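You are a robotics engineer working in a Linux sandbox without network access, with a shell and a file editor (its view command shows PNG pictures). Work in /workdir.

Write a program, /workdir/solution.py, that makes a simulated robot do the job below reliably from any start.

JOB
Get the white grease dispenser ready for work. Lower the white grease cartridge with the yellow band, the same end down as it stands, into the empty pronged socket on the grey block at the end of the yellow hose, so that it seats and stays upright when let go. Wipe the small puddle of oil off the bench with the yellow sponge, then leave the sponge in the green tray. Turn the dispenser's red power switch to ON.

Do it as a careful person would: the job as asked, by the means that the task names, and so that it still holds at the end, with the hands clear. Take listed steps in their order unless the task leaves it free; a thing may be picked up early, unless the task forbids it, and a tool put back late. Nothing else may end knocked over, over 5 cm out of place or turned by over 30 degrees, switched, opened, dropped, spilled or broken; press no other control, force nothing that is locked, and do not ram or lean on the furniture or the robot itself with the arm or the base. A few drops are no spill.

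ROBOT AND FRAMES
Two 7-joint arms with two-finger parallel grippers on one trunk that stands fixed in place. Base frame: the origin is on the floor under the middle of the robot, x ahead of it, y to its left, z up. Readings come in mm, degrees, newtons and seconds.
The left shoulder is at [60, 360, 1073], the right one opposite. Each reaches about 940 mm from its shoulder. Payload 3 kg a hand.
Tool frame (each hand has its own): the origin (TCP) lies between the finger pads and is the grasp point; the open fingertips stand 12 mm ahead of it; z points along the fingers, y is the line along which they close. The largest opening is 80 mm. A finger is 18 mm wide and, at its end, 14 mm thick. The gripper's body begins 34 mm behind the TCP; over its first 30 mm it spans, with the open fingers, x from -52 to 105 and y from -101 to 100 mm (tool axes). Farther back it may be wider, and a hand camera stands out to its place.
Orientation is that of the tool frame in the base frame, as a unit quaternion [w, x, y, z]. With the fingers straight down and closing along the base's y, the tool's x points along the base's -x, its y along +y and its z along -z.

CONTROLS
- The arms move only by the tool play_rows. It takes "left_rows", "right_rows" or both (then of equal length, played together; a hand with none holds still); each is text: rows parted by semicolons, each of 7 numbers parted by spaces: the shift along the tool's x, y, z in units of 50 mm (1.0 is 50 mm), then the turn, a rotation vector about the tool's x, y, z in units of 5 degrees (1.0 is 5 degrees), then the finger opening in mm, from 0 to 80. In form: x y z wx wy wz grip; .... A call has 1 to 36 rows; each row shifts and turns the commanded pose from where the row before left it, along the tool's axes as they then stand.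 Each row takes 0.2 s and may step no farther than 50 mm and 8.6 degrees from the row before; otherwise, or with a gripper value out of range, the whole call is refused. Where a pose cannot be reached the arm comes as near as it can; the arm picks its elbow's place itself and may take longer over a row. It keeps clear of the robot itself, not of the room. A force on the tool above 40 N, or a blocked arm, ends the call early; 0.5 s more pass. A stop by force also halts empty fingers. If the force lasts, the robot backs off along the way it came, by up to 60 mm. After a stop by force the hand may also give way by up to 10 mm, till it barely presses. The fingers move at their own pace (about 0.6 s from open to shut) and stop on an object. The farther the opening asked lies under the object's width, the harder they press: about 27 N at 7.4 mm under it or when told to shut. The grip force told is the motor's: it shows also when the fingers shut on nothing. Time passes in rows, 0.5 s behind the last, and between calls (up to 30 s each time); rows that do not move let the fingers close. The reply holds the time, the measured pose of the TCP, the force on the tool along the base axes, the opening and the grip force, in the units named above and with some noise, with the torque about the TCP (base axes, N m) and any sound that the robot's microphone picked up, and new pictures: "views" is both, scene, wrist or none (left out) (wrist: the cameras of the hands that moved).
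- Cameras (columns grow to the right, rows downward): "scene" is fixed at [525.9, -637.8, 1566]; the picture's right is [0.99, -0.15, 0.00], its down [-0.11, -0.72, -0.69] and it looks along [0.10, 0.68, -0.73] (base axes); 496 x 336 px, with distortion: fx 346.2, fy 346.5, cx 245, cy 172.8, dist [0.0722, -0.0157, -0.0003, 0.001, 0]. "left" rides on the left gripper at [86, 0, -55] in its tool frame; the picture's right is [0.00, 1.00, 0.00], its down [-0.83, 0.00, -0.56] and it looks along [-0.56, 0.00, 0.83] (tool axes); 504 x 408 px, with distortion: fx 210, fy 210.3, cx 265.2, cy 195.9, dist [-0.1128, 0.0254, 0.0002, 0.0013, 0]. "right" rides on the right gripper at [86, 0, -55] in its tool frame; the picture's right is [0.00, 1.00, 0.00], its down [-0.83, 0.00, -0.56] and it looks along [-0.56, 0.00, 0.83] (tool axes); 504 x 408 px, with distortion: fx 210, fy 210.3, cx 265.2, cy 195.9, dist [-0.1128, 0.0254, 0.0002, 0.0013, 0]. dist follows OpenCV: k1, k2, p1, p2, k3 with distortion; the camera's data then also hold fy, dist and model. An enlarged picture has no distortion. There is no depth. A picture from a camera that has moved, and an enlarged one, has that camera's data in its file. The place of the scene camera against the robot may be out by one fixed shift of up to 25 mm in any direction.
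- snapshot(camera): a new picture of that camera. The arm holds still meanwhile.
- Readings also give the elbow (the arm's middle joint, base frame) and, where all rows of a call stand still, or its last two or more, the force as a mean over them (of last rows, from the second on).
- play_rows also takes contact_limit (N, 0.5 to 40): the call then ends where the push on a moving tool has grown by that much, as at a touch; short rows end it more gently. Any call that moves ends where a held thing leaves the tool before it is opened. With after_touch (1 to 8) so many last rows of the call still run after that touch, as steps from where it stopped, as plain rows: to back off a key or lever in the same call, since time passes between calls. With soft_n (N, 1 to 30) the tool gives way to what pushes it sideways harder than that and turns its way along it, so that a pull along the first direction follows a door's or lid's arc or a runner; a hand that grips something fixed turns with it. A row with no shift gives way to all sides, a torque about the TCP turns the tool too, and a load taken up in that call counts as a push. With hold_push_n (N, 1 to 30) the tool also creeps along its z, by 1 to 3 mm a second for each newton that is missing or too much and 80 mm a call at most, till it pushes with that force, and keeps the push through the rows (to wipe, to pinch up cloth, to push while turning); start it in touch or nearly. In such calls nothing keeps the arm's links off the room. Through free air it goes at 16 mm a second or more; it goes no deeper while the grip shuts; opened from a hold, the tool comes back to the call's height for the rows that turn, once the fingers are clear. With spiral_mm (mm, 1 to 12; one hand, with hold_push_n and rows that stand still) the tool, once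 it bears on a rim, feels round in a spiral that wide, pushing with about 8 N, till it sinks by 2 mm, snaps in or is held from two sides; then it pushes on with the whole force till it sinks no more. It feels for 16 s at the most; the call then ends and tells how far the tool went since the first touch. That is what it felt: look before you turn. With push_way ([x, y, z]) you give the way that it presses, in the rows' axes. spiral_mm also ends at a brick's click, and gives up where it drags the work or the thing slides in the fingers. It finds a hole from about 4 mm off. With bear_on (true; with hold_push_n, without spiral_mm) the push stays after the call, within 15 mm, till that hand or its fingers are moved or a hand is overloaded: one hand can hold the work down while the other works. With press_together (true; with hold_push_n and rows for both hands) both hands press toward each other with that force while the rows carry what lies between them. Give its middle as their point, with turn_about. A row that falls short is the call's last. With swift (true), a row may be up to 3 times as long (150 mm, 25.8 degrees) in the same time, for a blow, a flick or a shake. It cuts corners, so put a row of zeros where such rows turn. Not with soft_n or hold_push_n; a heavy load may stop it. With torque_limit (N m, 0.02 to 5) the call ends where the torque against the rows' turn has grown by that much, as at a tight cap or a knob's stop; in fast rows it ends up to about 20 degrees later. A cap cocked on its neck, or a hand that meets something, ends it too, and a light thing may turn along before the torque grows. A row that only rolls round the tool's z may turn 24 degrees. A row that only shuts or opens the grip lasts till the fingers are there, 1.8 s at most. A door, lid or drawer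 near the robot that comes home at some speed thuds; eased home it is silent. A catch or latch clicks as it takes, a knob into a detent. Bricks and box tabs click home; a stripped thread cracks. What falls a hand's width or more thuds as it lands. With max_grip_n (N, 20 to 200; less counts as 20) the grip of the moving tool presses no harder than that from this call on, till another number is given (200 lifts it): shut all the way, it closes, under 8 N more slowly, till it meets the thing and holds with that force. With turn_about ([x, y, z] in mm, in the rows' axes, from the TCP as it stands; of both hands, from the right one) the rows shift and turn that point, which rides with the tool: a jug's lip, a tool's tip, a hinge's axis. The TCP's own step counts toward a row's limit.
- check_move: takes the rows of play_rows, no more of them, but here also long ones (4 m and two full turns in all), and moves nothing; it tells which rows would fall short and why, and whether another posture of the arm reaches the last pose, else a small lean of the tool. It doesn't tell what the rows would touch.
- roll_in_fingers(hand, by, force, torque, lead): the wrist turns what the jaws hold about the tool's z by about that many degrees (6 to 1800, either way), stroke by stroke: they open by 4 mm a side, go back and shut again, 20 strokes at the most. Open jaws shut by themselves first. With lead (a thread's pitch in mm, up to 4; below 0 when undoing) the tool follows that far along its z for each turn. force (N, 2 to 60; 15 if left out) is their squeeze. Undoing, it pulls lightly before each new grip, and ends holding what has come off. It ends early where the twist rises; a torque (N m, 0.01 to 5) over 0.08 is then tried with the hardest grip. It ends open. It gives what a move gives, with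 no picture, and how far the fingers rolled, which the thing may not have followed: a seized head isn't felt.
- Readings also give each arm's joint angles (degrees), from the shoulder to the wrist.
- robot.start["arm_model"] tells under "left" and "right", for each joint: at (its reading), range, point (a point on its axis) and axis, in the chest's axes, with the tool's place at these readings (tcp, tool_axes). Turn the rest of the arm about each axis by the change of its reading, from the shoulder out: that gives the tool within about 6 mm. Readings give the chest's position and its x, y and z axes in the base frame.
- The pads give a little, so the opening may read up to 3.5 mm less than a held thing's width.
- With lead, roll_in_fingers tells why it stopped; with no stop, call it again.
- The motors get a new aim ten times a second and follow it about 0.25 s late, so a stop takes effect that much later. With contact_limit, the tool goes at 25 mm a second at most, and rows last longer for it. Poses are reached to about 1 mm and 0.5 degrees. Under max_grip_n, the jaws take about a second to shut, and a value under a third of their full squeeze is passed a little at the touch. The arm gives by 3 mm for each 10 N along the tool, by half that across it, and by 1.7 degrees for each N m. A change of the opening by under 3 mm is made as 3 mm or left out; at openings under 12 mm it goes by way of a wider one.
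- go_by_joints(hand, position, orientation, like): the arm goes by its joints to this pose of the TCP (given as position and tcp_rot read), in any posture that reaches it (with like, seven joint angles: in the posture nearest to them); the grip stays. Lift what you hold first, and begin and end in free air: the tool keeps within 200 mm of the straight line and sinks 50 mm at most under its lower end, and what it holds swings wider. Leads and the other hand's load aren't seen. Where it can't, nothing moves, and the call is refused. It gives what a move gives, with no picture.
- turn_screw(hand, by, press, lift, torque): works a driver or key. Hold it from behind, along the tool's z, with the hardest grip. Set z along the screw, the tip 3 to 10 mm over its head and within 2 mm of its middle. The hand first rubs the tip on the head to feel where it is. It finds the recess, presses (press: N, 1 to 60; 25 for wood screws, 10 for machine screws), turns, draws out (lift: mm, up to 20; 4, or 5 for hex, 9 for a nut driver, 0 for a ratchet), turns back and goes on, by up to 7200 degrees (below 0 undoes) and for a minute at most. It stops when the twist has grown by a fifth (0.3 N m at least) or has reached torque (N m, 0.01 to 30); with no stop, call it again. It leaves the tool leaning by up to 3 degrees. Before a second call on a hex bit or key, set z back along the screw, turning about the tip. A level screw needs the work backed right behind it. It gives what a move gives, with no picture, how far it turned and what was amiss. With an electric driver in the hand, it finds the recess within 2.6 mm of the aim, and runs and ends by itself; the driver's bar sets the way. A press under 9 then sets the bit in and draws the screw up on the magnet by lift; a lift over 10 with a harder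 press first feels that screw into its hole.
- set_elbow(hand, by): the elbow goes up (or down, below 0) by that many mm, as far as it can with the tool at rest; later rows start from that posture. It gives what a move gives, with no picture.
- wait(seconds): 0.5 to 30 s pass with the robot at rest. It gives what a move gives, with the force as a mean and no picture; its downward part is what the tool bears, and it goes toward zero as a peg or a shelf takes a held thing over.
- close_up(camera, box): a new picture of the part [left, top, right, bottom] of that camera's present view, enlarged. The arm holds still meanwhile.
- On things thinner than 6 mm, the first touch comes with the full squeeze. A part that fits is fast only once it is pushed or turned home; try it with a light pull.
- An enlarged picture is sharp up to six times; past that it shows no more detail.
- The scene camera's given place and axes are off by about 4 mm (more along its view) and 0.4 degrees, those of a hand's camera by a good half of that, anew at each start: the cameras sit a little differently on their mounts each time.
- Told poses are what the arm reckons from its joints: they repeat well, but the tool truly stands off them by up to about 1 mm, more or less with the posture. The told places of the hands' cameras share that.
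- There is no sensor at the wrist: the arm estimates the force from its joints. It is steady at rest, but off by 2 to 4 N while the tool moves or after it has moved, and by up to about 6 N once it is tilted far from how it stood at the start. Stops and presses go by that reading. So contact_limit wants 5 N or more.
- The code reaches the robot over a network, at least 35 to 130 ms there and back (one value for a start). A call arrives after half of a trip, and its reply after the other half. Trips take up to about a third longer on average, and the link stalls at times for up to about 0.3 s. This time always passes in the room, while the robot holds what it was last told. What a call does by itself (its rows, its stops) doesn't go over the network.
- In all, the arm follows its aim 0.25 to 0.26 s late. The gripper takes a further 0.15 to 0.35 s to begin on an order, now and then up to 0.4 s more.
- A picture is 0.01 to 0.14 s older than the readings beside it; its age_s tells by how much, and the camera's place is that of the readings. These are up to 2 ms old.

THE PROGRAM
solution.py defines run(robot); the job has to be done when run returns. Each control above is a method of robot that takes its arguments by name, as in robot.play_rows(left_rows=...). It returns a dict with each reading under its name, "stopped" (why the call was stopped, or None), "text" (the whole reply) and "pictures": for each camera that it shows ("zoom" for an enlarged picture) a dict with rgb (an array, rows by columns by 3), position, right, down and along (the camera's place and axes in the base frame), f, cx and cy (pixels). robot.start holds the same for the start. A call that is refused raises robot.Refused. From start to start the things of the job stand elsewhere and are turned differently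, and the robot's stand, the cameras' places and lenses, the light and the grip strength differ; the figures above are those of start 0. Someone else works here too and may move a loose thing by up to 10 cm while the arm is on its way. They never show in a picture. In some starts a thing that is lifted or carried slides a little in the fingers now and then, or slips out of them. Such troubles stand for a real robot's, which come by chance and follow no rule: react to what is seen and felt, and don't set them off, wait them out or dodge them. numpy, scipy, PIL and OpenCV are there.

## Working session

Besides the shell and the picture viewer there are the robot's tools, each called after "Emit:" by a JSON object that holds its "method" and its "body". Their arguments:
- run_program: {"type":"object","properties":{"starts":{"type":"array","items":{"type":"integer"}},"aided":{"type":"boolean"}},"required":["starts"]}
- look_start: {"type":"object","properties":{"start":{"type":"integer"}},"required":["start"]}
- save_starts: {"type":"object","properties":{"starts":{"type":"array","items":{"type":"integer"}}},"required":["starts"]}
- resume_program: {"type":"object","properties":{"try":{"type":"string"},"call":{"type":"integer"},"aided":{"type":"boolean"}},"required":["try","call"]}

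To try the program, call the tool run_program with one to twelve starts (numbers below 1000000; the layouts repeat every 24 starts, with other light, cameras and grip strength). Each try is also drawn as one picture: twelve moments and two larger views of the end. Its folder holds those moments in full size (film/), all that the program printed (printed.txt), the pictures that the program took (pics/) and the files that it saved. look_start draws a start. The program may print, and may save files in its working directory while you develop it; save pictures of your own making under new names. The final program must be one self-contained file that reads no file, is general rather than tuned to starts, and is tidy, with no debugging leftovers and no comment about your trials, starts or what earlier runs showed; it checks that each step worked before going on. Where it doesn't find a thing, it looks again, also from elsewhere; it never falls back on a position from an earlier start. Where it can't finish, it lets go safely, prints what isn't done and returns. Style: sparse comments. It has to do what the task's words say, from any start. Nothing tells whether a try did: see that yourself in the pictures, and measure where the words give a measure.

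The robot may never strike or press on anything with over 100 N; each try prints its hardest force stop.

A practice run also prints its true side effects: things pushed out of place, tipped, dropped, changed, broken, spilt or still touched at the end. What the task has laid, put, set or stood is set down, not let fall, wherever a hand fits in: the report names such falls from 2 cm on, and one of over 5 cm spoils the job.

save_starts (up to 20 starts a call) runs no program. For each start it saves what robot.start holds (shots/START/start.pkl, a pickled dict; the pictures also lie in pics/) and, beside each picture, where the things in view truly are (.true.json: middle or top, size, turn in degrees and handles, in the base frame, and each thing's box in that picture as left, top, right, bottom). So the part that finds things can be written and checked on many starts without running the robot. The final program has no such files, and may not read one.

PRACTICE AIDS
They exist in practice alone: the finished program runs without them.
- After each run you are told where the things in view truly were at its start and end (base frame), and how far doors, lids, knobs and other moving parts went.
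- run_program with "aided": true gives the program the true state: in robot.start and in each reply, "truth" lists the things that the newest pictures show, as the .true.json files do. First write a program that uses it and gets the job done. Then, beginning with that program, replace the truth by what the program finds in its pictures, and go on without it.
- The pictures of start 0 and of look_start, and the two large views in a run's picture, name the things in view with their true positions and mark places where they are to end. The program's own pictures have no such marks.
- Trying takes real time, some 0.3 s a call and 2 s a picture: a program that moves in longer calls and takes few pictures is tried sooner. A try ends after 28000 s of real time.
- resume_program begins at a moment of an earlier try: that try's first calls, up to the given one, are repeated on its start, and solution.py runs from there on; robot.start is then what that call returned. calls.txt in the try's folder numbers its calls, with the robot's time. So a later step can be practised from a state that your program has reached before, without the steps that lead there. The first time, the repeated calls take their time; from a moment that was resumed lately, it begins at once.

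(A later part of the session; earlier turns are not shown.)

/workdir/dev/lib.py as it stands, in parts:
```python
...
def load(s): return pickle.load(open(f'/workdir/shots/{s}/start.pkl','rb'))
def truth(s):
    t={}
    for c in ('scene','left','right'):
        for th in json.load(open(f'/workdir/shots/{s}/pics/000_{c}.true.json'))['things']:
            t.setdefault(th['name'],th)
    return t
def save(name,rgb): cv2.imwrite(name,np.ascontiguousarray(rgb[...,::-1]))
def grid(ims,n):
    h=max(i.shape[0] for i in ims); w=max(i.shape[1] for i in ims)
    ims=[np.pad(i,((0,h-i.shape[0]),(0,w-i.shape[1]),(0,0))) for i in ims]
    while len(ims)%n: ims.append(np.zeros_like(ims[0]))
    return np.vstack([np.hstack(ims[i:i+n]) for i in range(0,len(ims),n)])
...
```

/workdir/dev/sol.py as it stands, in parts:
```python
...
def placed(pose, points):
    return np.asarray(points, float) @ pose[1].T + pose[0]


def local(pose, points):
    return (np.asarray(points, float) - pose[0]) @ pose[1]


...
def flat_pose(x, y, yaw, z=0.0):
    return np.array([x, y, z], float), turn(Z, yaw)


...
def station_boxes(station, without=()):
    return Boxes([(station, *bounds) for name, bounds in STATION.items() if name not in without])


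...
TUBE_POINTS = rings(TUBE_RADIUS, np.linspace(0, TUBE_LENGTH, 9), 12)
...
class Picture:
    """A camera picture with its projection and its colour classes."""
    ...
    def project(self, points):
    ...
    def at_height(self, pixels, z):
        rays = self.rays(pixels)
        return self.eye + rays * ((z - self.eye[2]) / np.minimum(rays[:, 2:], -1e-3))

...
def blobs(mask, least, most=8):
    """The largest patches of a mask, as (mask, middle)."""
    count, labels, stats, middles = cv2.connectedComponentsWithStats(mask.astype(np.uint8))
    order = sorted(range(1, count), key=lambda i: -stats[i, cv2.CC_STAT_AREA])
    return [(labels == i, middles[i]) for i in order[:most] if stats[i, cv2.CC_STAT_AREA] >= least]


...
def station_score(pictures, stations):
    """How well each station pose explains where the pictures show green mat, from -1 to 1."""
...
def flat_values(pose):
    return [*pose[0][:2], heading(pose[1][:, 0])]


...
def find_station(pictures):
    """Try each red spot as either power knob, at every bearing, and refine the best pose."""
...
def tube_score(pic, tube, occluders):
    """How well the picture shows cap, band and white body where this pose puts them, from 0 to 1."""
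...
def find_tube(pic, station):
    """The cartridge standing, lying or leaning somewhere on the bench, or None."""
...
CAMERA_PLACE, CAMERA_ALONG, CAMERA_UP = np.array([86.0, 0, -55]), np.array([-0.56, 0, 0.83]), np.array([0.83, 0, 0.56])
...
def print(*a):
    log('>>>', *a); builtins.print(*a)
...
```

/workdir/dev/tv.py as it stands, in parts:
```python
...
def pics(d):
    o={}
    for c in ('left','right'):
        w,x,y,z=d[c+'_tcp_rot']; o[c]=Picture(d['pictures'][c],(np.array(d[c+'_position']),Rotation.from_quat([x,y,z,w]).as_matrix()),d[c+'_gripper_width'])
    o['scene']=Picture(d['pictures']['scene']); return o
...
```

View /tmp/v.png

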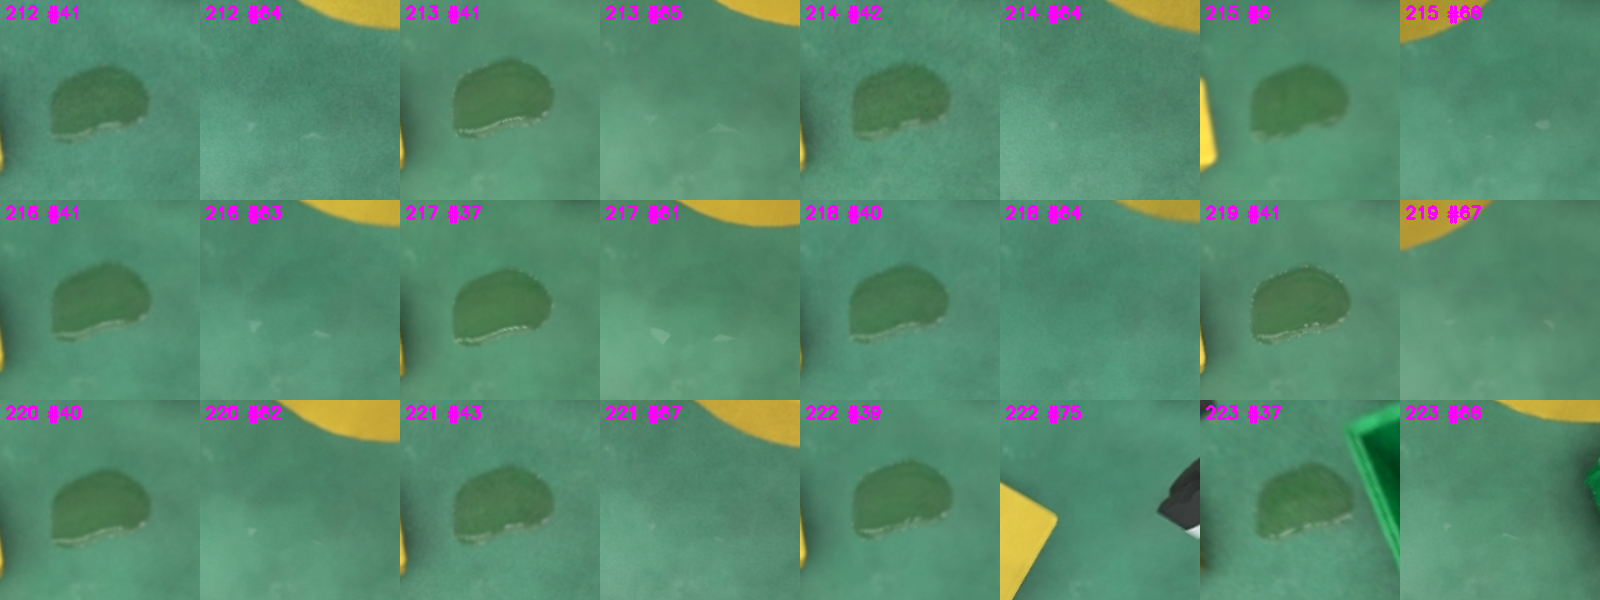

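Emit:
{"method": "run_program", "body": {"starts": [224,225,226,227,228,229,230,231,232,233,234,235]}}

```text
start 224: the program ran to its end; ended at 166 s after 97 calls; force stops 0; side effects: none; picture: runs/030_start224/film.png
truly, at the start (base frame, mm): grease cartridge middle [874.0, 185.0, 882.0], turned 99.0 degrees; cartridge socket top [890.0, 65.0, 860.0], turned -90.0 degrees; sponge middle [670.0, 180.0, 835.0]; parts tray middle [674.0, -117.0, 845.0], turned 176.0 degrees; grease dispenser power switch middle [795.0, -256.0, 905.0], turned to 0.0 degrees (shut 0.0, open 90.0); grease dispenser dose button middle [801.0, -344.0, 905.0], slid to -0.0 (shut 0.0, open 2.0); solder pot power switch middle [795.0, 470.0, 905.0], turned to 0.0 degrees (shut 0.0, open 90.0); grease dispenser grease nozzle middle [890.0, -80.0, 1025.0], slid to -0.0 (shut 0.0, open 77.0); coil bench right drawer middle [709.0, -220.0, 721.0], slid to 0.0 (shut 0.0, open 336.0)
truly, at the end (base frame, mm): grease cartridge middle [889.0, 65.0, 922.0], turned 78.0 degrees; cartridge socket top [890.0, 65.0, 860.0], turned -90.0 degrees; sponge middle [669.0, -120.0, 840.0]; parts tray middle [674.0, -117.0, 845.0], turned 176.0 degrees; grease dispenser power switch middle [795.0, -256.0, 905.0], turned to 90.0 degrees (shut 0.0, open 90.0)
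truly, parts that move: grease dispenser power switch turns from 0 (shut) to 90 (open) degrees: 0 at the start, 0 to 90 on the way, 90 at the end; grease dispenser dose button slides from 0 (shut) to 2 (open) mm: -0 at the start, -0 to -0 on the way, -0 at the end; solder pot power switch turns from 0 (shut) to 90 (open) degrees: 0 at the start, 0 to 0 on the way, 0 at the end; grease dispenser grease nozzle slides from 0 (shut) to 77 (open) mm: -0 at the start, -0 to -0 on the way, -0 at the end; coil bench right drawer slides from 0 (shut) to 336 (open) mm: 0 at the start, 0 to 0 on the way, 0 at the end; staking press left button slides from 0 (shut) to 2 (open) mm: -0 at the start, -0 to -0 on the way, -0 at the end
Done.

start 225: the program ran to its end; ended at 190 s after 110 calls; force stops 0; side effects: none; picture: runs/030_start225/film.png
truly, at the start (base frame, mm): grease cartridge middle [864.0, 262.0, 882.0], turned -179.0 degrees; cartridge socket top [890.0, 65.0, 860.0], turned -90.0 degrees; sponge middle [670.0, 180.0, 835.0]; parts tray middle [674.0, -246.0, 845.0], turned 46.0 degrees; grease dispenser power switch middle [795.0, -256.0, 905.0], turned to 0.0 degrees (shut 0.0, open 90.0); solder pot power switch middle [795.0, 470.0, 905.0], turned to 0.0 degrees (shut 0.0, open 90.0); grease dispenser dose button middle [801.0, -344.0, 905.0], slid to -0.0 (shut 0.0, open 2.0); grease dispenser grease nozzle middle [890.0, -80.0, 1025.0], slid to -0.0 (shut 0.0, open 77.0); coil bench right drawer middle [709.0, -220.0, 721.0], slid to 0.0 (shut 0.0, open 336.0)
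truly, at the end (base frame, mm): grease cartridge middle [889.0, 66.0, 922.0], turned 140.0 degrees; cartridge socket top [890.0, 65.0, 860.0], turned -90.0 degrees; sponge middle [677.0, -249.0, 840.0]; parts tray middle [674.0, -246.0, 845.0], turned 46.0 degrees; grease dispenser power switch middle [795.0, -256.0, 905.0], turned to 90.0 degrees (shut 0.0, open 90.0)
truly, parts that move: grease dispenser power switch turns from 0 (shut) to 90 (open) degrees: 0 at the start, 0 to 90 on the way, 90 at the end; solder pot power switch turns from 0 (shut) to 90 (open) degrees: 0 at the start, 0 to 0 on the way, 0 at the end; grease dispenser dose button slides from 0 (shut) to 2 (open) mm: -0 at the start, -0 to -0 on the way, -0 at the end; grease dispenser grease nozzle slides from 0 (shut) to 77 (open) mm: -0 at the start, -0 to -0 on the way, -0 at the end; coil bench right drawer slides from 0 (shut) to 336 (open) mm: 0 at the start, 0 to 0 on the way, 0 at the end
Done.

start 226: the program ran to its end; ended at 194 s after 115 calls; force stops 0; side effects: none; picture: runs/030_start226/film.png
truly, at the start (base frame, mm): grease cartridge middle [773.0, 388.0, 882.0], turned -125.0 degrees; cartridge socket top [890.0, 115.0, 860.0], turned -90.0 degrees; sponge middle [670.0, 230.0, 835.0]; parts tray middle [655.0, -286.0, 845.0], turned 14.0 degrees; grease dispenser power switch middle [795.0, -206.0, 905.0], turned to 0.0 degrees (shut 0.0, open 90.0); grease dispenser dose button middle [801.0, -294.0, 905.0], slid to -0.0 (shut 0.0, open 2.0); grease dispenser grease nozzle middle [890.0, -30.0, 1025.0], slid to -0.0 (shut 0.0, open 77.0)
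truly, at the end (base frame, mm): grease cartridge middle [889.0, 115.0, 922.0], turned -165.0 degrees; cartridge socket top [890.0, 115.0, 860.0], turned -90.0 degrees; sponge middle [656.0, -290.0, 840.0]; parts tray middle [655.0, -286.0, 845.0], turned 14.0 degrees; grease dispenser power switch middle [795.0, -206.0, 905.0], turned to 90.0 degrees (shut 0.0, open 90.0)
truly, parts that move: grease dispenser power switch turns from 0 (shut) to 90 (open) degrees: 0 at the start, 0 to 90 on the way, 90 at the end; grease dispenser dose button slides from 0 (shut) to 2 (open) mm: -0 at the start, -0 to -0 on the way, -0 at the end; grease dispenser grease nozzle slides from 0 (shut) to 77 (open) mm: -0 at the start, -0 to -0 on the way, -0 at the end; solder pot power switch turns from 0 (shut) to 90 (open) degrees: 0 at the start, 0 to 0 on the way, 0 at the end; coil bench right drawer slides from 0 (shut) to 336 (open) mm: 0 at the start, 0 to 0 on the way, 0 at the end; staking press left button slides from 0 (shut) to 2 (open) mm: -0 at the start, -0 to -0 on the way, -0 at the end
Done.

start 227: the program ran to its end; ended at 206 s after 117 calls; force stops 0; side effects: none; picture: runs/030_start227/film.png
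truly, at the start (base frame, mm): grease cartridge middle [738.0, 247.0, 882.0], turned 42.0 degrees; cartridge socket top [890.0, 65.0, 860.0], turned -90.0 degrees; sponge middle [670.0, 180.0, 835.0]; parts tray middle [685.0, -228.0, 845.0], turned -105.0 degrees; grease dispenser power switch middle [795.0, -256.0, 905.0], turned to 0.0 degrees (shut 0.0, open 90.0); grease dispenser dose button middle [801.0, -344.0, 905.0], slid to -0.0 (shut 0.0, open 2.0); grease dispenser grease nozzle middle [890.0, -80.0, 1025.0], slid to -0.0 (shut 0.0, open 77.0)
truly, at the end (base frame, mm): grease cartridge middle [892.0, 67.0, 922.0], turned 22.0 degrees; cartridge socket top [890.0, 65.0, 860.0], turned -90.0 degrees; sponge middle [684.0, -229.0, 840.0]; parts tray middle [685.0, -228.0, 845.0], turned -105.0 degrees; grease dispenser power switch middle [795.0, -256.0, 905.0], turned to 90.0 degrees (shut 0.0, open 90.0)
truly, parts that move: grease dispenser power switch turns from 0 (shut) to 90 (open) degrees: 0 at the start, 0 to 90 on the way, 90 at the end; grease dispenser dose button slides from 0 (shut) to 2 (open) mm: -0 at the start, -0 to -0 on the way, -0 at the end; grease dispenser grease nozzle slides from 0 (shut) to 77 (open) mm: -0 at the start, -0 to -0 on the way, -0 at the end; solder pot power switch turns from 0 (shut) to 90 (open) degrees: 0 at the start, 0 to 0 on the way, 0 at the end; coil bench right drawer slides from 0 (shut) to 336 (open) mm: 0 at the start, 0 to 0 on the way, 0 at the end; staking press left button slides from 0 (shut) to 2 (open) mm: -0 at the start, -0 to -0 on the way, -0 at the end
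Done.

start 228: the program ran to its end; ended at 120 s after 90 calls; force stops 0; side effects: none; picture: runs/030_start228/film.png
truly, at the start (base frame, mm): grease cartridge middle [732.0, 168.0, 882.0], turned -89.0 degrees; cartridge socket top [890.0, 65.0, 860.0], turned -90.0 degrees; sponge middle [670.0, 180.0, 835.0]; parts tray middle [689.0, -321.0, 845.0], turned -9.0 degrees; grease dispenser power switch middle [795.0, -256.0, 905.0], turned to 0.0 degrees (shut 0.0, open 90.0); grease dispenser dose button middle [801.0, -344.0, 905.0], slid to -0.0 (shut 0.0, open 2.0); grease dispenser grease nozzle middle [890.0, -80.0, 1025.0], slid to -0.0 (shut 0.0, open 77.0); solder pot power switch middle [795.0, 470.0, 905.0], turned to 0.0 degrees (shut 0.0, open 90.0)
truly, at the end (base frame, mm): grease cartridge middle [751.0, 161.0, 852.0], turned -89.0 degrees; cartridge socket top [890.0, 65.0, 860.0], turned -90.0 degrees; sponge middle [670.0, 180.0, 835.0]; parts tray middle [689.0, -321.0, 845.0], turned -9.0 degrees; grease dispenser power switch middle [795.0, -256.0, 905.0], turned to 0.0 degrees (shut 0.0, open 90.0)
truly, parts that move: grease dispenser power switch turns from 0 (shut) to 90 (open) degrees: 0 at the start, 0 to 0 on the way, 0 at the end; grease dispenser dose button slides from 0 (shut) to 2 (open) mm: -0 at the start, -0 to -0 on the way, -0 at the end; grease dispenser grease nozzle slides from 0 (shut) to 77 (open) mm: -0 at the start, -0 to -0 on the way, -0 at the end; solder pot power switch turns from 0 (shut) to 90 (open) degrees: 0 at the start, 0 to 0 on the way, 0 at the end; coil bench right drawer slides from 0 (shut) to 336 (open) mm: 0 at the start, 0 to 0 on the way, 0 at the end
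seat_cartridge: the cartridge slipped out of the fingers
seat_cartridge: the cartridge has moved
seat_cartridge: the cartridge has moved
seat_cartridge: the cartridge has moved
seat_cartridge: the cartridge has moved
seat_cartridge: the cartridge has moved
seat_cartridge: the cartridge has moved
seat_cartridge: the cartridge has moved
seat_cartridge: the cartridge has moved
seat_cartridge: the cartridge has moved
seat_cartridge: the cartridge has moved
seat_cartridge: the cartridge has moved
Not done: seating the cartridge, wiping up the oil, leaving the sponge in the tray, switching the power on

start 229: the program ran to its end; ended at 191 s after 111 calls; force stops 0; side effects: none; picture: runs/030_start229/film.png
truly, at the start (base frame, mm): grease cartridge middle [780.0, 181.0, 882.0], turned -157.0 degrees; cartridge socket top [840.0, 15.0, 860.0], turned -90.0 degrees; sponge middle [620.0, 130.0, 835.0]; parts tray middle [596.0, -271.0, 845.0], turned -174.0 degrees; grease dispenser power switch middle [745.0, -306.0, 905.0], turned to 0.0 degrees (shut 0.0, open 90.0); solder pot power switch middle [745.0, 420.0, 905.0], turned to 0.0 degrees (shut 0.0, open 90.0); grease dispenser dose button middle [751.0, -394.0, 905.0], slid to -0.0 (shut 0.0, open 2.0); grease dispenser grease nozzle middle [840.0, -130.0, 1025.0], slid to -0.0 (shut 0.0, open 77.0)
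truly, at the end (base frame, mm): grease cartridge middle [840.0, 14.0, 922.0], turned -177.0 degrees; cartridge socket top [840.0, 15.0, 860.0], turned -90.0 degrees; sponge middle [597.0, -270.0, 840.0]; parts tray middle [596.0, -271.0, 845.0], turned -174.0 degrees; grease dispenser power switch middle [745.0, -306.0, 905.0], turned to 90.0 degrees (shut 0.0, open 90.0); solder pot power switch middle [745.0, 420.0, 905.0], turned to 0.0 degrees (shut 0.0, open 90.0); grease dispenser dose button middle [751.0, -394.0, 905.0], slid to -0.0 (shut 0.0, open 2.0)
truly, parts that move: grease dispenser power switch turns from 0 (shut) to 90 (open) degrees: 0 at the start, 0 to 90 on the way, 90 at the end; solder pot power switch turns from 0 (shut) to 90 (open) degrees: 0 at the start, 0 to 0 on the way, 0 at the end; grease dispenser dose button slides from 0 (shut) to 2 (open) mm: -0 at the start, -0 to -0 on the way, -0 at the end; grease dispenser grease nozzle slides from 0 (shut) to 77 (open) mm: -0 at the start, -0 to -0 on the way, -0 at the end; coil bench right drawer slides from 0 (shut) to 336 (open) mm: 0 at the start, 0 to 0 on the way, 0 at the end; staking press left button slides from 0 (shut) to 2 (open) mm: -0 at the start, -0 to -0 on the way, -0 at the end
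Done.

start 230: the program ran to its end; ended at 529 s after 243 calls; force stops 0; side effects: none; picture: runs/030_start230/film.png
truly, at the start (base frame, mm): grease cartridge middle [375.0, 785.0, 882.0], turned -49.0 degrees; cartridge socket top [583.0, 605.0, 860.0], turned -45.0 degrees; sponge middle [347.0, 530.0, 835.0]; parts tray middle [624.0, 255.0, 845.0], turned 87.0 degrees; grease dispenser power switch middle [743.0, 310.0, 905.0], turned to 0.0 degrees (shut 0.0, open 90.0); grease dispenser grease nozzle middle [686.0, 502.0, 1025.0], slid to -0.0 (shut 0.0, open 77.0); grease dispenser dose button middle [809.0, 252.0, 905.0], slid to -0.0 (shut 0.0, open 2.0)
truly, at the end (base frame, mm): grease cartridge middle [375.0, 785.0, 882.0], turned -49.0 degrees; cartridge socket top [583.0, 605.0, 860.0], turned -45.0 degrees; sponge middle [347.0, 530.0, 835.0]; parts tray middle [624.0, 255.0, 845.0], turned 87.0 degrees; grease dispenser power switch middle [743.0, 310.0, 905.0], turned to 0.0 degrees (shut 0.0, open 90.0); grease dispenser grease nozzle middle [686.0, 502.0, 1025.0], slid to -0.0 (shut 0.0, open 77.0)
truly, parts that move: grease dispenser power switch turns from 0 (shut) to 90 (open) degrees: 0 at the start, 0 to 0 on the way, 0 at the end; grease dispenser grease nozzle slides from 0 (shut) to 77 (open) mm: -0 at the start, -0 to -0 on the way, -0 at the end; grease dispenser dose button slides from 0 (shut) to 2 (open) mm: -0 at the start, -0 to -0 on the way, -0 at the end; staking press left button slides from 0 (shut) to 2 (open) mm: -0 at the start, -0 to -0 on the way, -0 at the end; coil bench right drawer slides from 0 (shut) to 336 (open) mm: 0 at the start, 0 to 0 on the way, 0 at the end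; press bench left drawer slides from 0 (shut) to 336 (open) mm: 0 at the start, 0 to 0 on the way, 0 at the end; staking press ram slides from 0 (shut) to 76 (open) mm: -0 at the start, -0 to -0 on the way, -0 at the end
seat_cartridge: the cartridge is nowhere to be seen
seat_cartridge: the cartridge is nowhere to be seen
seat_cartridge: the cartridge is nowhere to be seen
seat_cartridge: the cartridge is nowhere to be seen
seat_cartridge: the cartridge is nowhere to be seen
seat_cartridge: the cartridge is nowhere to be seen
seat_cartridge: the cartridge is nowhere to be seen
seat_cartridge: the cartridge is nowhere to be seen
seat_cartridge: the cartridge is nowhere to be seen
seat_cartridge: the cartridge is nowhere to be seen
seat_cartridge: the cartridge is nowhere to be seen
seat_cartridge: the cartridge is nowhere to be seen
Not done: seating the cartridge, wiping up the oil, leaving the sponge in the tray, switching the power on

start 231: the program ran to its end; ended at 167 s after 100 calls; force stops 0; side effects: none; picture: runs/030_start231/film.png
truly, at the start (base frame, mm): grease cartridge middle [737.0, 282.0, 882.0], turned -106.0 degrees; cartridge socket top [890.0, 65.0, 860.0], turned -90.0 degrees; sponge middle [670.0, 180.0, 835.0]; parts tray middle [634.0, -157.0, 845.0], turned 90.0 degrees; grease dispenser power switch middle [795.0, -256.0, 905.0], turned to 0.0 degrees (shut 0.0, open 90.0); grease dispenser grease nozzle middle [890.0, -80.0, 1025.0], slid to -0.0 (shut 0.0, open 77.0); grease dispenser dose button middle [801.0, -344.0, 905.0], slid to -0.0 (shut 0.0, open 2.0); solder pot power switch middle [795.0, 470.0, 905.0], turned to 0.0 degrees (shut 0.0, open 90.0)
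truly, at the end (base frame, mm): grease cartridge middle [889.0, 66.0, 922.0], turned -127.0 degrees; cartridge socket top [890.0, 65.0, 860.0], turned -90.0 degrees; sponge middle [636.0, -160.0, 840.0]; parts tray middle [634.0, -157.0, 845.0], turned 90.0 degrees; grease dispenser power switch middle [795.0, -256.0, 905.0], turned to 90.0 degrees (shut 0.0, open 90.0)
truly, parts that move: grease dispenser power switch turns from 0 (shut) to 90 (open) degrees: 0 at the start, 0 to 90 on the way, 90 at the end; grease dispenser grease nozzle slides from 0 (shut) to 77 (open) mm: -0 at the start, -0 to -0 on the way, -0 at the end; grease dispenser dose button slides from 0 (shut) to 2 (open) mm: -0 at the start, -0 to -0 on the way, -0 at the end; solder pot power switch turns from 0 (shut) to 90 (open) degrees: 0 at the start, 0 to 0 on the way, 0 at the end; coil bench right drawer slides from 0 (shut) to 336 (open) mm: 0 at the start, 0 to 0 on the way, 0 at the end; staking press left button slides from 0 (shut) to 2 (open) mm: -0 at the start, -0 to -0 on the way, -0 at the end
Done.

start 232: the program ran to its end; ended at 200 s after 115 calls; force stops 0; side effects: none; picture: runs/030_start232/film.png
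truly, at the start (base frame, mm): grease cartridge middle [913.0, 270.0, 882.0], turned -5.0 degrees; cartridge socket top [940.0, 115.0, 860.0], turned -90.0 degrees; sponge middle [720.0, 230.0, 835.0]; parts tray middle [753.0, -268.0, 845.0], turned -81.0 degrees; grease dispenser power switch middle [845.0, -206.0, 905.0], turned to 0.0 degrees (shut 0.0, open 90.0); grease dispenser dose button middle [851.0, -294.0, 905.0], slid to -0.0 (shut 0.0, open 2.0); solder pot power switch middle [845.0, 520.0, 905.0], turned to 0.0 degrees (shut 0.0, open 90.0)
truly, at the end (base frame, mm): grease cartridge middle [939.0, 116.0, 922.0], turned -15.0 degrees; cartridge socket top [940.0, 115.0, 860.0], turned -90.0 degrees; sponge middle [754.0, -268.0, 840.0]; parts tray middle [753.0, -268.0, 845.0], turned -81.0 degrees; grease dispenser power switch middle [845.0, -206.0, 905.0], turned to 90.0 degrees (shut 0.0, open 90.0)
truly, parts that move: grease dispenser power switch turns from 0 (shut) to 90 (open) degrees: 0 at the start, 0 to 90 on the way, 90 at the end; grease dispenser dose button slides from 0 (shut) to 2 (open) mm: -0 at the start, -0 to -0 on the way, -0 at the end; solder pot power switch turns from 0 (shut) to 90 (open) degrees: 0 at the start, 0 to 0 on the way, 0 at the end; grease dispenser grease nozzle slides from 0 (shut) to 77 (open) mm: -0 at the start, -0 to -0 on the way, -0 at the end; coil bench right drawer slides from 0 (shut) to 336 (open) mm: 0 at the start, 0 to 0 on the way, 0 at the end; staking press left button slides from 0 (shut) to 2 (open) mm: -0 at the start, -0 to -0 on the way, -0 at the end
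Done.

start 233: the program ran to its end; ended at 194 s after 111 calls; force stops 0; side effects: none; picture: runs/030_start233/film.png
truly, at the start (base frame, mm): grease cartridge middle [716.0, 277.0, 882.0], turned 25.0 degrees; cartridge socket top [890.0, 65.0, 860.0], turned -90.0 degrees; sponge middle [670.0, 180.0, 835.0]; parts tray middle [681.0, -204.0, 845.0], turned 35.0 degrees; grease dispenser power switch middle [795.0, -256.0, 905.0], turned to 0.0 degrees (shut 0.0, open 90.0); grease dispenser dose button middle [801.0, -344.0, 905.0], slid to -0.0 (shut 0.0, open 2.0); grease dispenser grease nozzle middle [890.0, -80.0, 1025.0], slid to -0.0 (shut 0.0, open 77.0); coil bench right drawer middle [709.0, -220.0, 721.0], slid to 0.0 (shut 0.0, open 336.0); staking press left button middle [781.0, -700.0, 925.0], slid to -0.0 (shut 0.0, open 2.0)
truly, at the end (base frame, mm): grease cartridge middle [891.0, 67.0, 922.0], turned 5.0 degrees; cartridge socket top [890.0, 65.0, 860.0], turned -90.0 degrees; sponge middle [683.0, -201.0, 840.0]; parts tray middle [681.0, -204.0, 845.0], turned 35.0 degrees; grease dispenser power switch middle [795.0, -256.0, 905.0], turned to 90.0 degrees (shut 0.0, open 90.0)
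truly, parts that move: grease dispenser power switch turns from 0 (shut) to 90 (open) degrees: 0 at the start, 0 to 90 on the way, 90 at the end; grease dispenser dose button slides from 0 (shut) to 2 (open) mm: -0 at the start, -0 to -0 on the way, -0 at the end; grease dispenser grease nozzle slides from 0 (shut) to 77 (open) mm: -0 at the start, -0 to -0 on the way, -0 at the end; coil bench right drawer slides from 0 (shut) to 336 (open) mm: 0 at the start, 0 to 0 on the way, 0 at the end; staking press left button slides from 0 (shut) to 2 (open) mm: -0 at the start, -0 to -0 on the way, -0 at the end; solder pot power switch turns from 0 (shut) to 90 (open) degrees: 0 at the start, 0 to 0 on the way, 0 at the end
Done.

start 234: the program ran to its end; ended at 196 s after 120 calls; force stops 0; side effects: none; picture: runs/030_start234/film.png
truly, at the start (base frame, mm): grease cartridge middle [758.0, 367.0, 882.0], turned -122.0 degrees; cartridge socket top [890.0, 115.0, 860.0], turned -90.0 degrees; sponge middle [670.0, 230.0, 835.0]; parts tray middle [666.0, -154.0, 845.0], turned 119.0 degrees; grease dispenser power switch middle [795.0, -206.0, 905.0], turned to 0.0 degrees (shut 0.0, open 90.0); grease dispenser grease nozzle middle [890.0, -30.0, 1025.0], slid to -0.0 (shut 0.0, open 77.0); grease dispenser dose button middle [801.0, -294.0, 905.0], slid to -0.0 (shut 0.0, open 2.0); solder pot power switch middle [795.0, 520.0, 905.0], turned to 0.0 degrees (shut 0.0, open 90.0)
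truly, at the end (base frame, mm): grease cartridge middle [888.0, 117.0, 922.0], turned -154.0 degrees; cartridge socket top [890.0, 115.0, 860.0], turned -90.0 degrees; sponge middle [667.0, -155.0, 840.0]; parts tray middle [666.0, -154.0, 845.0], turned 119.0 degrees; grease dispenser power switch middle [795.0, -206.0, 905.0], turned to 90.0 degrees (shut 0.0, open 90.0)
truly, parts that move: grease dispenser power switch turns from 0 (shut) to 90 (open) degrees: 0 at the start, 0 to 90 on the way, 90 at the end; grease dispenser grease nozzle slides from 0 (shut) to 77 (open) mm: -0 at the start, -0 to -0 on the way, -0 at the end; grease dispenser dose button slides from 0 (shut) to 2 (open) mm: -0 at the start, -0 to -0 on the way, -0 at the end; solder pot power switch turns from 0 (shut) to 90 (open) degrees: 0 at the start, 0 to 0 on the way, 0 at the end; coil bench right drawer slides from 0 (shut) to 336 (open) mm: 0 at the start, 0 to 0 on the way, 0 at the end
Done.

start 235: the program ran to its end; ended at 174 s after 96 calls; force stops 0; side effects: none; picture: runs/030_start235/film.png
truly, at the start (base frame, mm): grease cartridge middle [718.0, 289.0, 882.0], turned 75.0 degrees; cartridge socket top [890.0, 15.0, 860.0], turned -90.0 degrees; sponge middle [670.0, 130.0, 835.0]; parts tray middle [652.0, -272.0, 845.0], turned -65.0 degrees; grease dispenser power switch middle [795.0, -306.0, 905.0], turned to 0.0 degrees (shut 0.0, open 90.0); grease dispenser dose button middle [801.0, -394.0, 905.0], slid to -0.0 (shut 0.0, open 2.0); grease dispenser grease nozzle middle [890.0, -130.0, 1025.0], slid to -0.0 (shut 0.0, open 77.0); coil bench right drawer middle [709.0, -270.0, 721.0], slid to 0.0 (shut 0.0, open 336.0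)
truly, at the end (base frame, mm): grease cartridge middle [891.0, 16.0, 922.0], turned 65.0 degrees; cartridge socket top [890.0, 15.0, 860.0], turned -90.0 degrees; sponge middle [651.0, -273.0, 840.0]; parts tray middle [652.0, -272.0, 845.0], turned -64.0 degrees; grease dispenser power switch middle [795.0, -306.0, 905.0], turned to 90.0 degrees (shut 0.0, open 90.0)
truly, parts that move: grease dispenser power switch turns from 0 (shut) to 90 (open) degrees: 0 at the start, 0 to 90 on the way, 90 at the end; grease dispenser dose button slides from 0 (shut) to 2 (open) mm: -0 at the start, -0 to -0 on the way, -0 at the end; grease dispenser grease nozzle slides from 0 (shut) to 77 (open) mm: -0 at the start, -0 to -0 on the way, -0 at the end; coil bench right drawer slides from 0 (shut) to 336 (open) mm: 0 at the start, 0 to 0 on the way, 0 at the end; solder pot power switch turns from 0 (shut) to 90 (open) degrees: 0 at the start, 0 to 0 on the way, 0 at the end
Done.
```

```bash
cd /workdir/dev; python3 oilv.py 30; md5sum /workdir/solution.py
```

```text
c9b1ee9e8cfb3658d61b552c82c41a6f  /workdir/solution.py
```

View /tmp/v.png

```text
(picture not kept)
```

View /workdir/runs/030_start230/film.png

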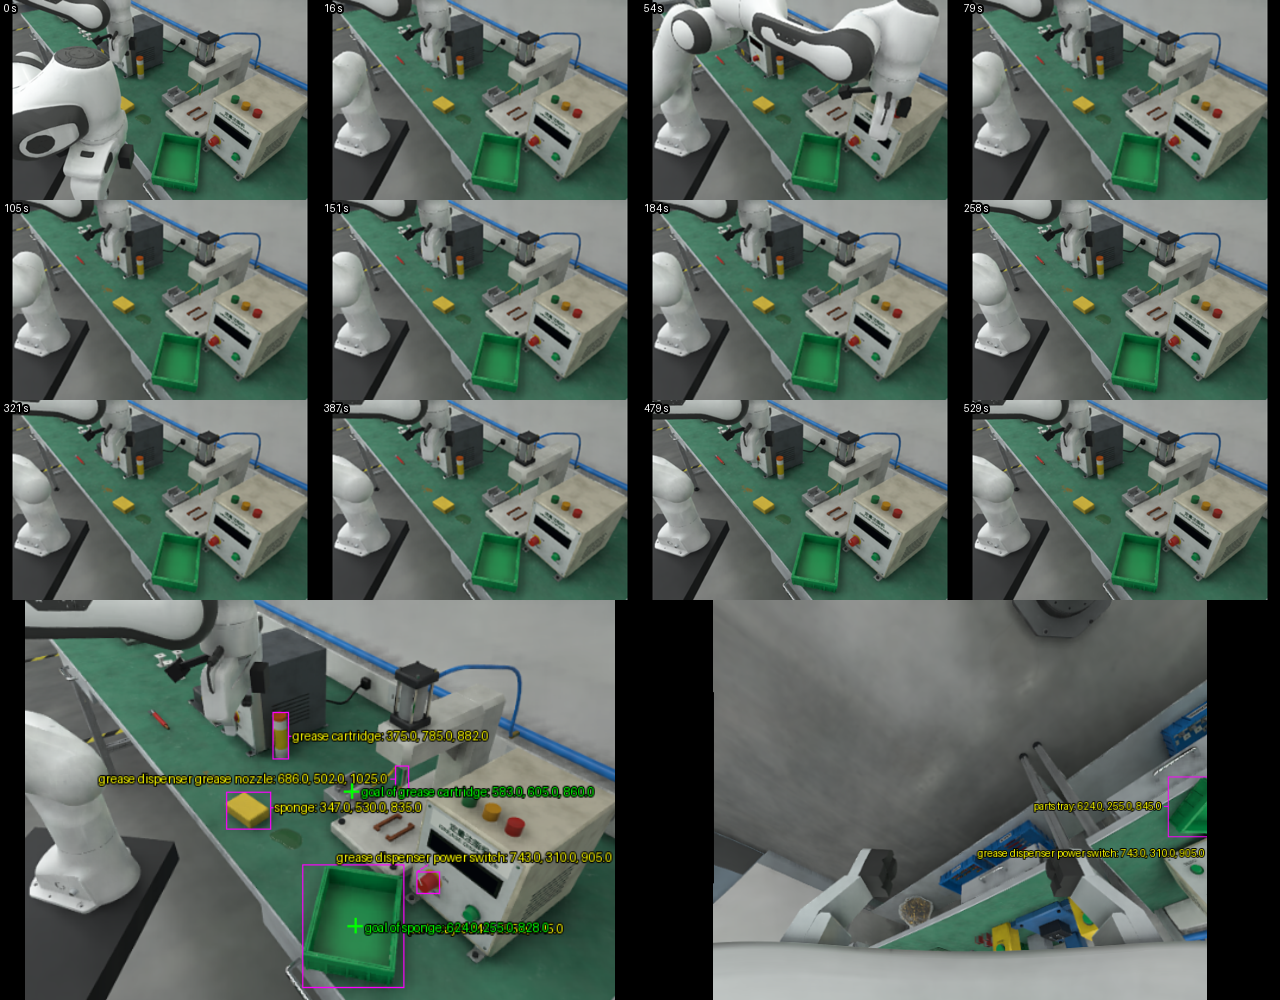

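View /workdir/runs/030_start228/film.png

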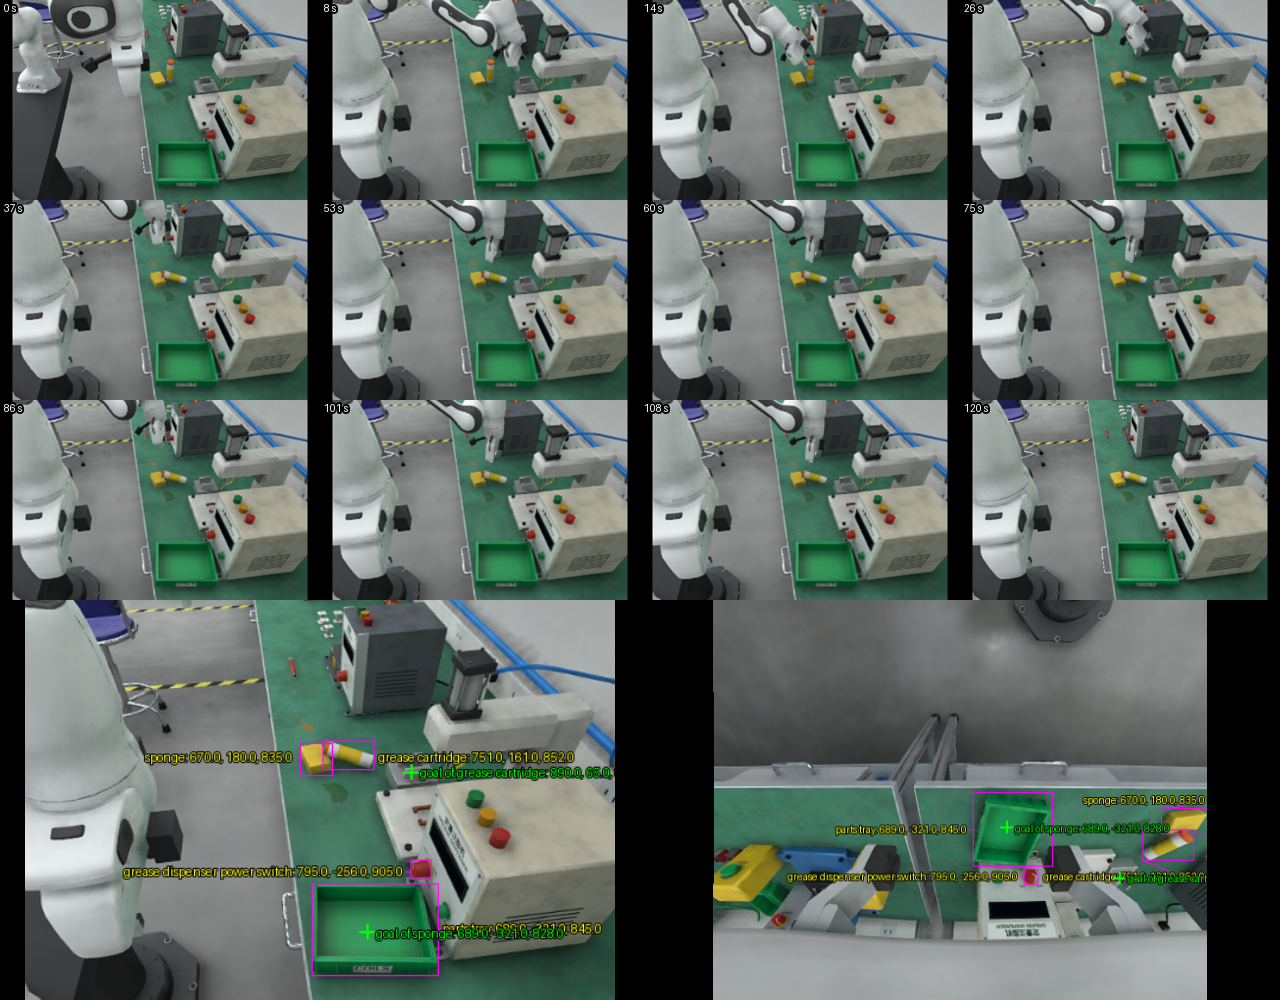

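```bash
cd /workdir; cat dev/lib.py; ls runs/030_start230/pics | grep png | head -30 | tr '\n' ' '; echo; ls runs/030_start228/pics | grep png | tr '\n' ' '; ls shots | wc -l
```

```text
import pickle, json, numpy as np, cv2
def load(s): return pickle.load(open(f'/workdir/shots/{s}/start.pkl','rb'))
def truth(s):
    t={}
    for c in ('scene','left','right'):
        for th in json.load(open(f'/workdir/shots/{s}/pics/000_{c}.true.json'))['things']:
            t.setdefault(th['name'],th)
    return t
def save(name,rgb): cv2.imwrite(name,np.ascontiguousarray(rgb[...,::-1]))
def grid(ims,n):
    h=max(i.shape[0] for i in ims); w=max(i.shape[1] for i in ims)
    ims=[np.pad(i,((0,h-i.shape[0]),(0,w-i.shape[1]),(0,0))) for i in ims]
    while len(ims)%n: ims.append(np.zeros_like(ims[0]))
    return np.vstack([np.hstack(ims[i:i+n]) for i in range(0,len(ims),n)])
def axes(c): return np.array([c['right'],c['down'],c['along']],float)
def proj(c,P):
    Q=(np.asarray(P,float)-c['position'])@axes(c).T
    x,y=Q[...,0]/Q[...,2],Q[...,1]/Q[...,2]
    if 'dist' in c:
        k1,k2,p1,p2,k3=c['dist']; r=x*x+y*y; s=1+r*(k1+r*(k2+r*k3))
        x,y=x*s+2*p1*x*y+p2*(r+2*x*x),y*s+p1*(r+2*y*y)+2*p2*x*y
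    return np.stack([c['cx']+c['f']*x,c['cy']+c.get('fy',c['f'])*y],-1)
def ray(c,uv):
    K=np.array([[c['f'],0,c['cx']],[0,c.get('fy',c['f']),c['cy']],[0,0,1]])
    n=cv2.undistortPointsIter(np.array(uv,float).reshape(-1,1,2),K,np.array(c.get('dist',np.zeros(5))),None,None,(3,30,1e-9)).reshape(-1,2)
    d=np.c_[n,np.ones(len(n))]@axes(c); return d/np.linalg.norm(d,axis=1)[:,None]
def onz(c,uv,z,ax=2):
    d=ray(c,uv); return c['position']+d*((z-c['position'][ax])/d[:,ax])[:,None]
def tri(obs):
    A=np.zeros((3,3)); b=np.zeros(3)
    for c,uv in obs:
        d=ray(c,uv)[0]; M=np.eye(3)-np.outer(d,d); A+=M; b+=M@c['position']
    p=np.linalg.solve(A,b); return np.round(p,1),[round(float(np.linalg.norm(proj(c,p)-uv)),1) for c,uv in obs]
def drawbox(im,c,lo,hi,T=lambda p:p,col=(255,0,255),k=1):
    import itertools
    C=np.array(list(itertools.product(*zip(lo,hi))),float)
    for i in range(8):
        for b in (1,2,4):
            if not i&b:
                P=T(np.linspace(C[i],C[i|b],12))
                Q=(P-c['position'])@axes(c).T
                ok=(Q[:,2]>20)&(np.hypot(Q[:,0],Q[:,1])<2*Q[:,2])
                if ok.sum()>1: cv2.polylines(im,[np.round(((proj(c,P[ok])+.5)*k-.5)*8).astype(np.int32)],False,col,1,cv2.LINE_AA,3)
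def station(s):
    t=truth(s)['cartridge socket']; a=np.radians(t['yaw']+90); R=np.array([[np.cos(a),-np.sin(a),0],[np.sin(a),np.cos(a),0],[0,0,1]]); O=np.array([*t['top'][:2],0])
    return lambda p:np.asarray(p,float)@R.T+O
000_left.png 000_right.png 000_scene.png 001_left.png 002_right.png 003_scene.png 004_scene.png 008_left.png 014_right.png 019_left.png 022_left.png 026_right.png 029_right.png 031_scene.png 035_left.png 039_right.png 044_left.png 047_left.png 051_right.png 054_right.png 056_scene.png 060_left.png 065_right.png 069_left.png 071_left.png 075_right.png 078_right.png 080_scene.png 083_left.png 088_right.png 
000_left.png 000_right.png 000_scene.png 001_left.png 002_right.png 003_scene.png 006_left.png 009_left.png 010_zoom.png 013_left.png 016_left.png 021_left.png 027_left.png 029_left.png 033_left.png 037_left.png 040_left.png 044_left.png 047_left.png 051_left.png 054_left.png 058_left.png 061_left.png 065_left.png 068_left.png 072_left.png 076_left.png 080_left.png 083_left.png 087_left.png 090_left.png 094_left.png 097_left.png 101_left.png 104_left.png 40
```

```bash
cd /workdir/dev; cat > rp.py <<'E'
import json,glob,cv2,numpy as np
from lib import *
import sol
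from sol import *
def runpic(f,opening=80.0):
    j=json.load(open(f[:-4]+'.json')); j['rgb']=np.ascontiguousarray(cv2.imread(f)[...,::-1])
    if 'scene' in f: return Picture(j),j
    ax=np.array([j['right'],j['down'],j['along']]); T=np.array([[0,1,0],[-.83,0,-.56],[-.56,0,.83]]); T/=np.linalg.norm(T,axis=1,keepdims=True)
    R=Rotation.from_matrix(ax.T@T).as_matrix(); tool=(np.array(j['position'])-R@CAMERA_PLACE,R)
    return Picture(j,tool,opening),j
def true_station(s):
    k=truth(s%24)['cartridge socket']; return flat_pose(*k['top'][:2],k['yaw']+90)
E
python3 - <<'E'
from rp import *
d='/workdir/runs/030_start230/pics/'
ps=[runpic(d+n) for n in ('001_left.png','002_right.png','003_scene.png')]; pics=[p for p,_ in ps]
st=find_station(pics); T=true_station(230)
builtins.print('found',flat_values(st),'true',flat_values(T),'scores',station_score(pics,[st,T]),station_score(pics[:2],[st,T]))
for p in pics: builtins.print([(m.round(),int(b.sum()),local(T,p.at_height(m,905)[0]).round()) for b,m in blobs(p.red,12)])
ims=[j['rgb'] for _,j in ps]
d='/workdir/runs/030_start228/pics/'; T=true_station(228)
for n in ('027_left.png','029_left.png','033_left.png','037_left.png'):
    p,j=runpic(d+n,60); t=find_tube(p,T)
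    builtins.print(n,t and (local(T,t[0]).round(),t[1][:,2].round(2),tube_score(p,t,station_boxes(T))))
    im=j['rgb'].copy()
    if t:
        for q in p.project(placed(t,TUBE_POINTS)): cv2.circle(im,tuple(q.round().astype(int)),1,(255,0,255),-1)
    if n!='037_left.png': ims.append(im)
save('/tmp/v.png',grid(ims,3))
E
```

```text
found [np.float64(1046.7870551924364), np.float64(137.76248881510878), np.float64(44.70581195525914)] true [np.float64(583.0), np.float64(605.0), np.float64(45.0)] scores [0.69 0.72] [0.7  0.94]
[]
[(array([405., 265.]), 170, array([ -97., -324.,  905.]))]
[(array([411., 190.]), 180, array([ 163., -304.,  905.])), (array([338., 238.]), 176, array([ -85., -305.,  905.]))]
027_left.png (array([-59.,  72., 838.]), array([-0.94,  0.33,  0.  ]), np.float64(0.808641975308642))
029_left.png (array([-63.,  73., 838.]), array([-0.94,  0.34,  0.  ]), np.float64(0.8549382716049383))
033_left.png (array([-62.,  73., 838.]), array([-0.95,  0.32,  0.  ]), np.float64(0.8660130718954249))
037_left.png (array([-62.,  72., 838.]), array([-0.94,  0.34,  0.  ]), np.float64(0.8487654320987654))
```

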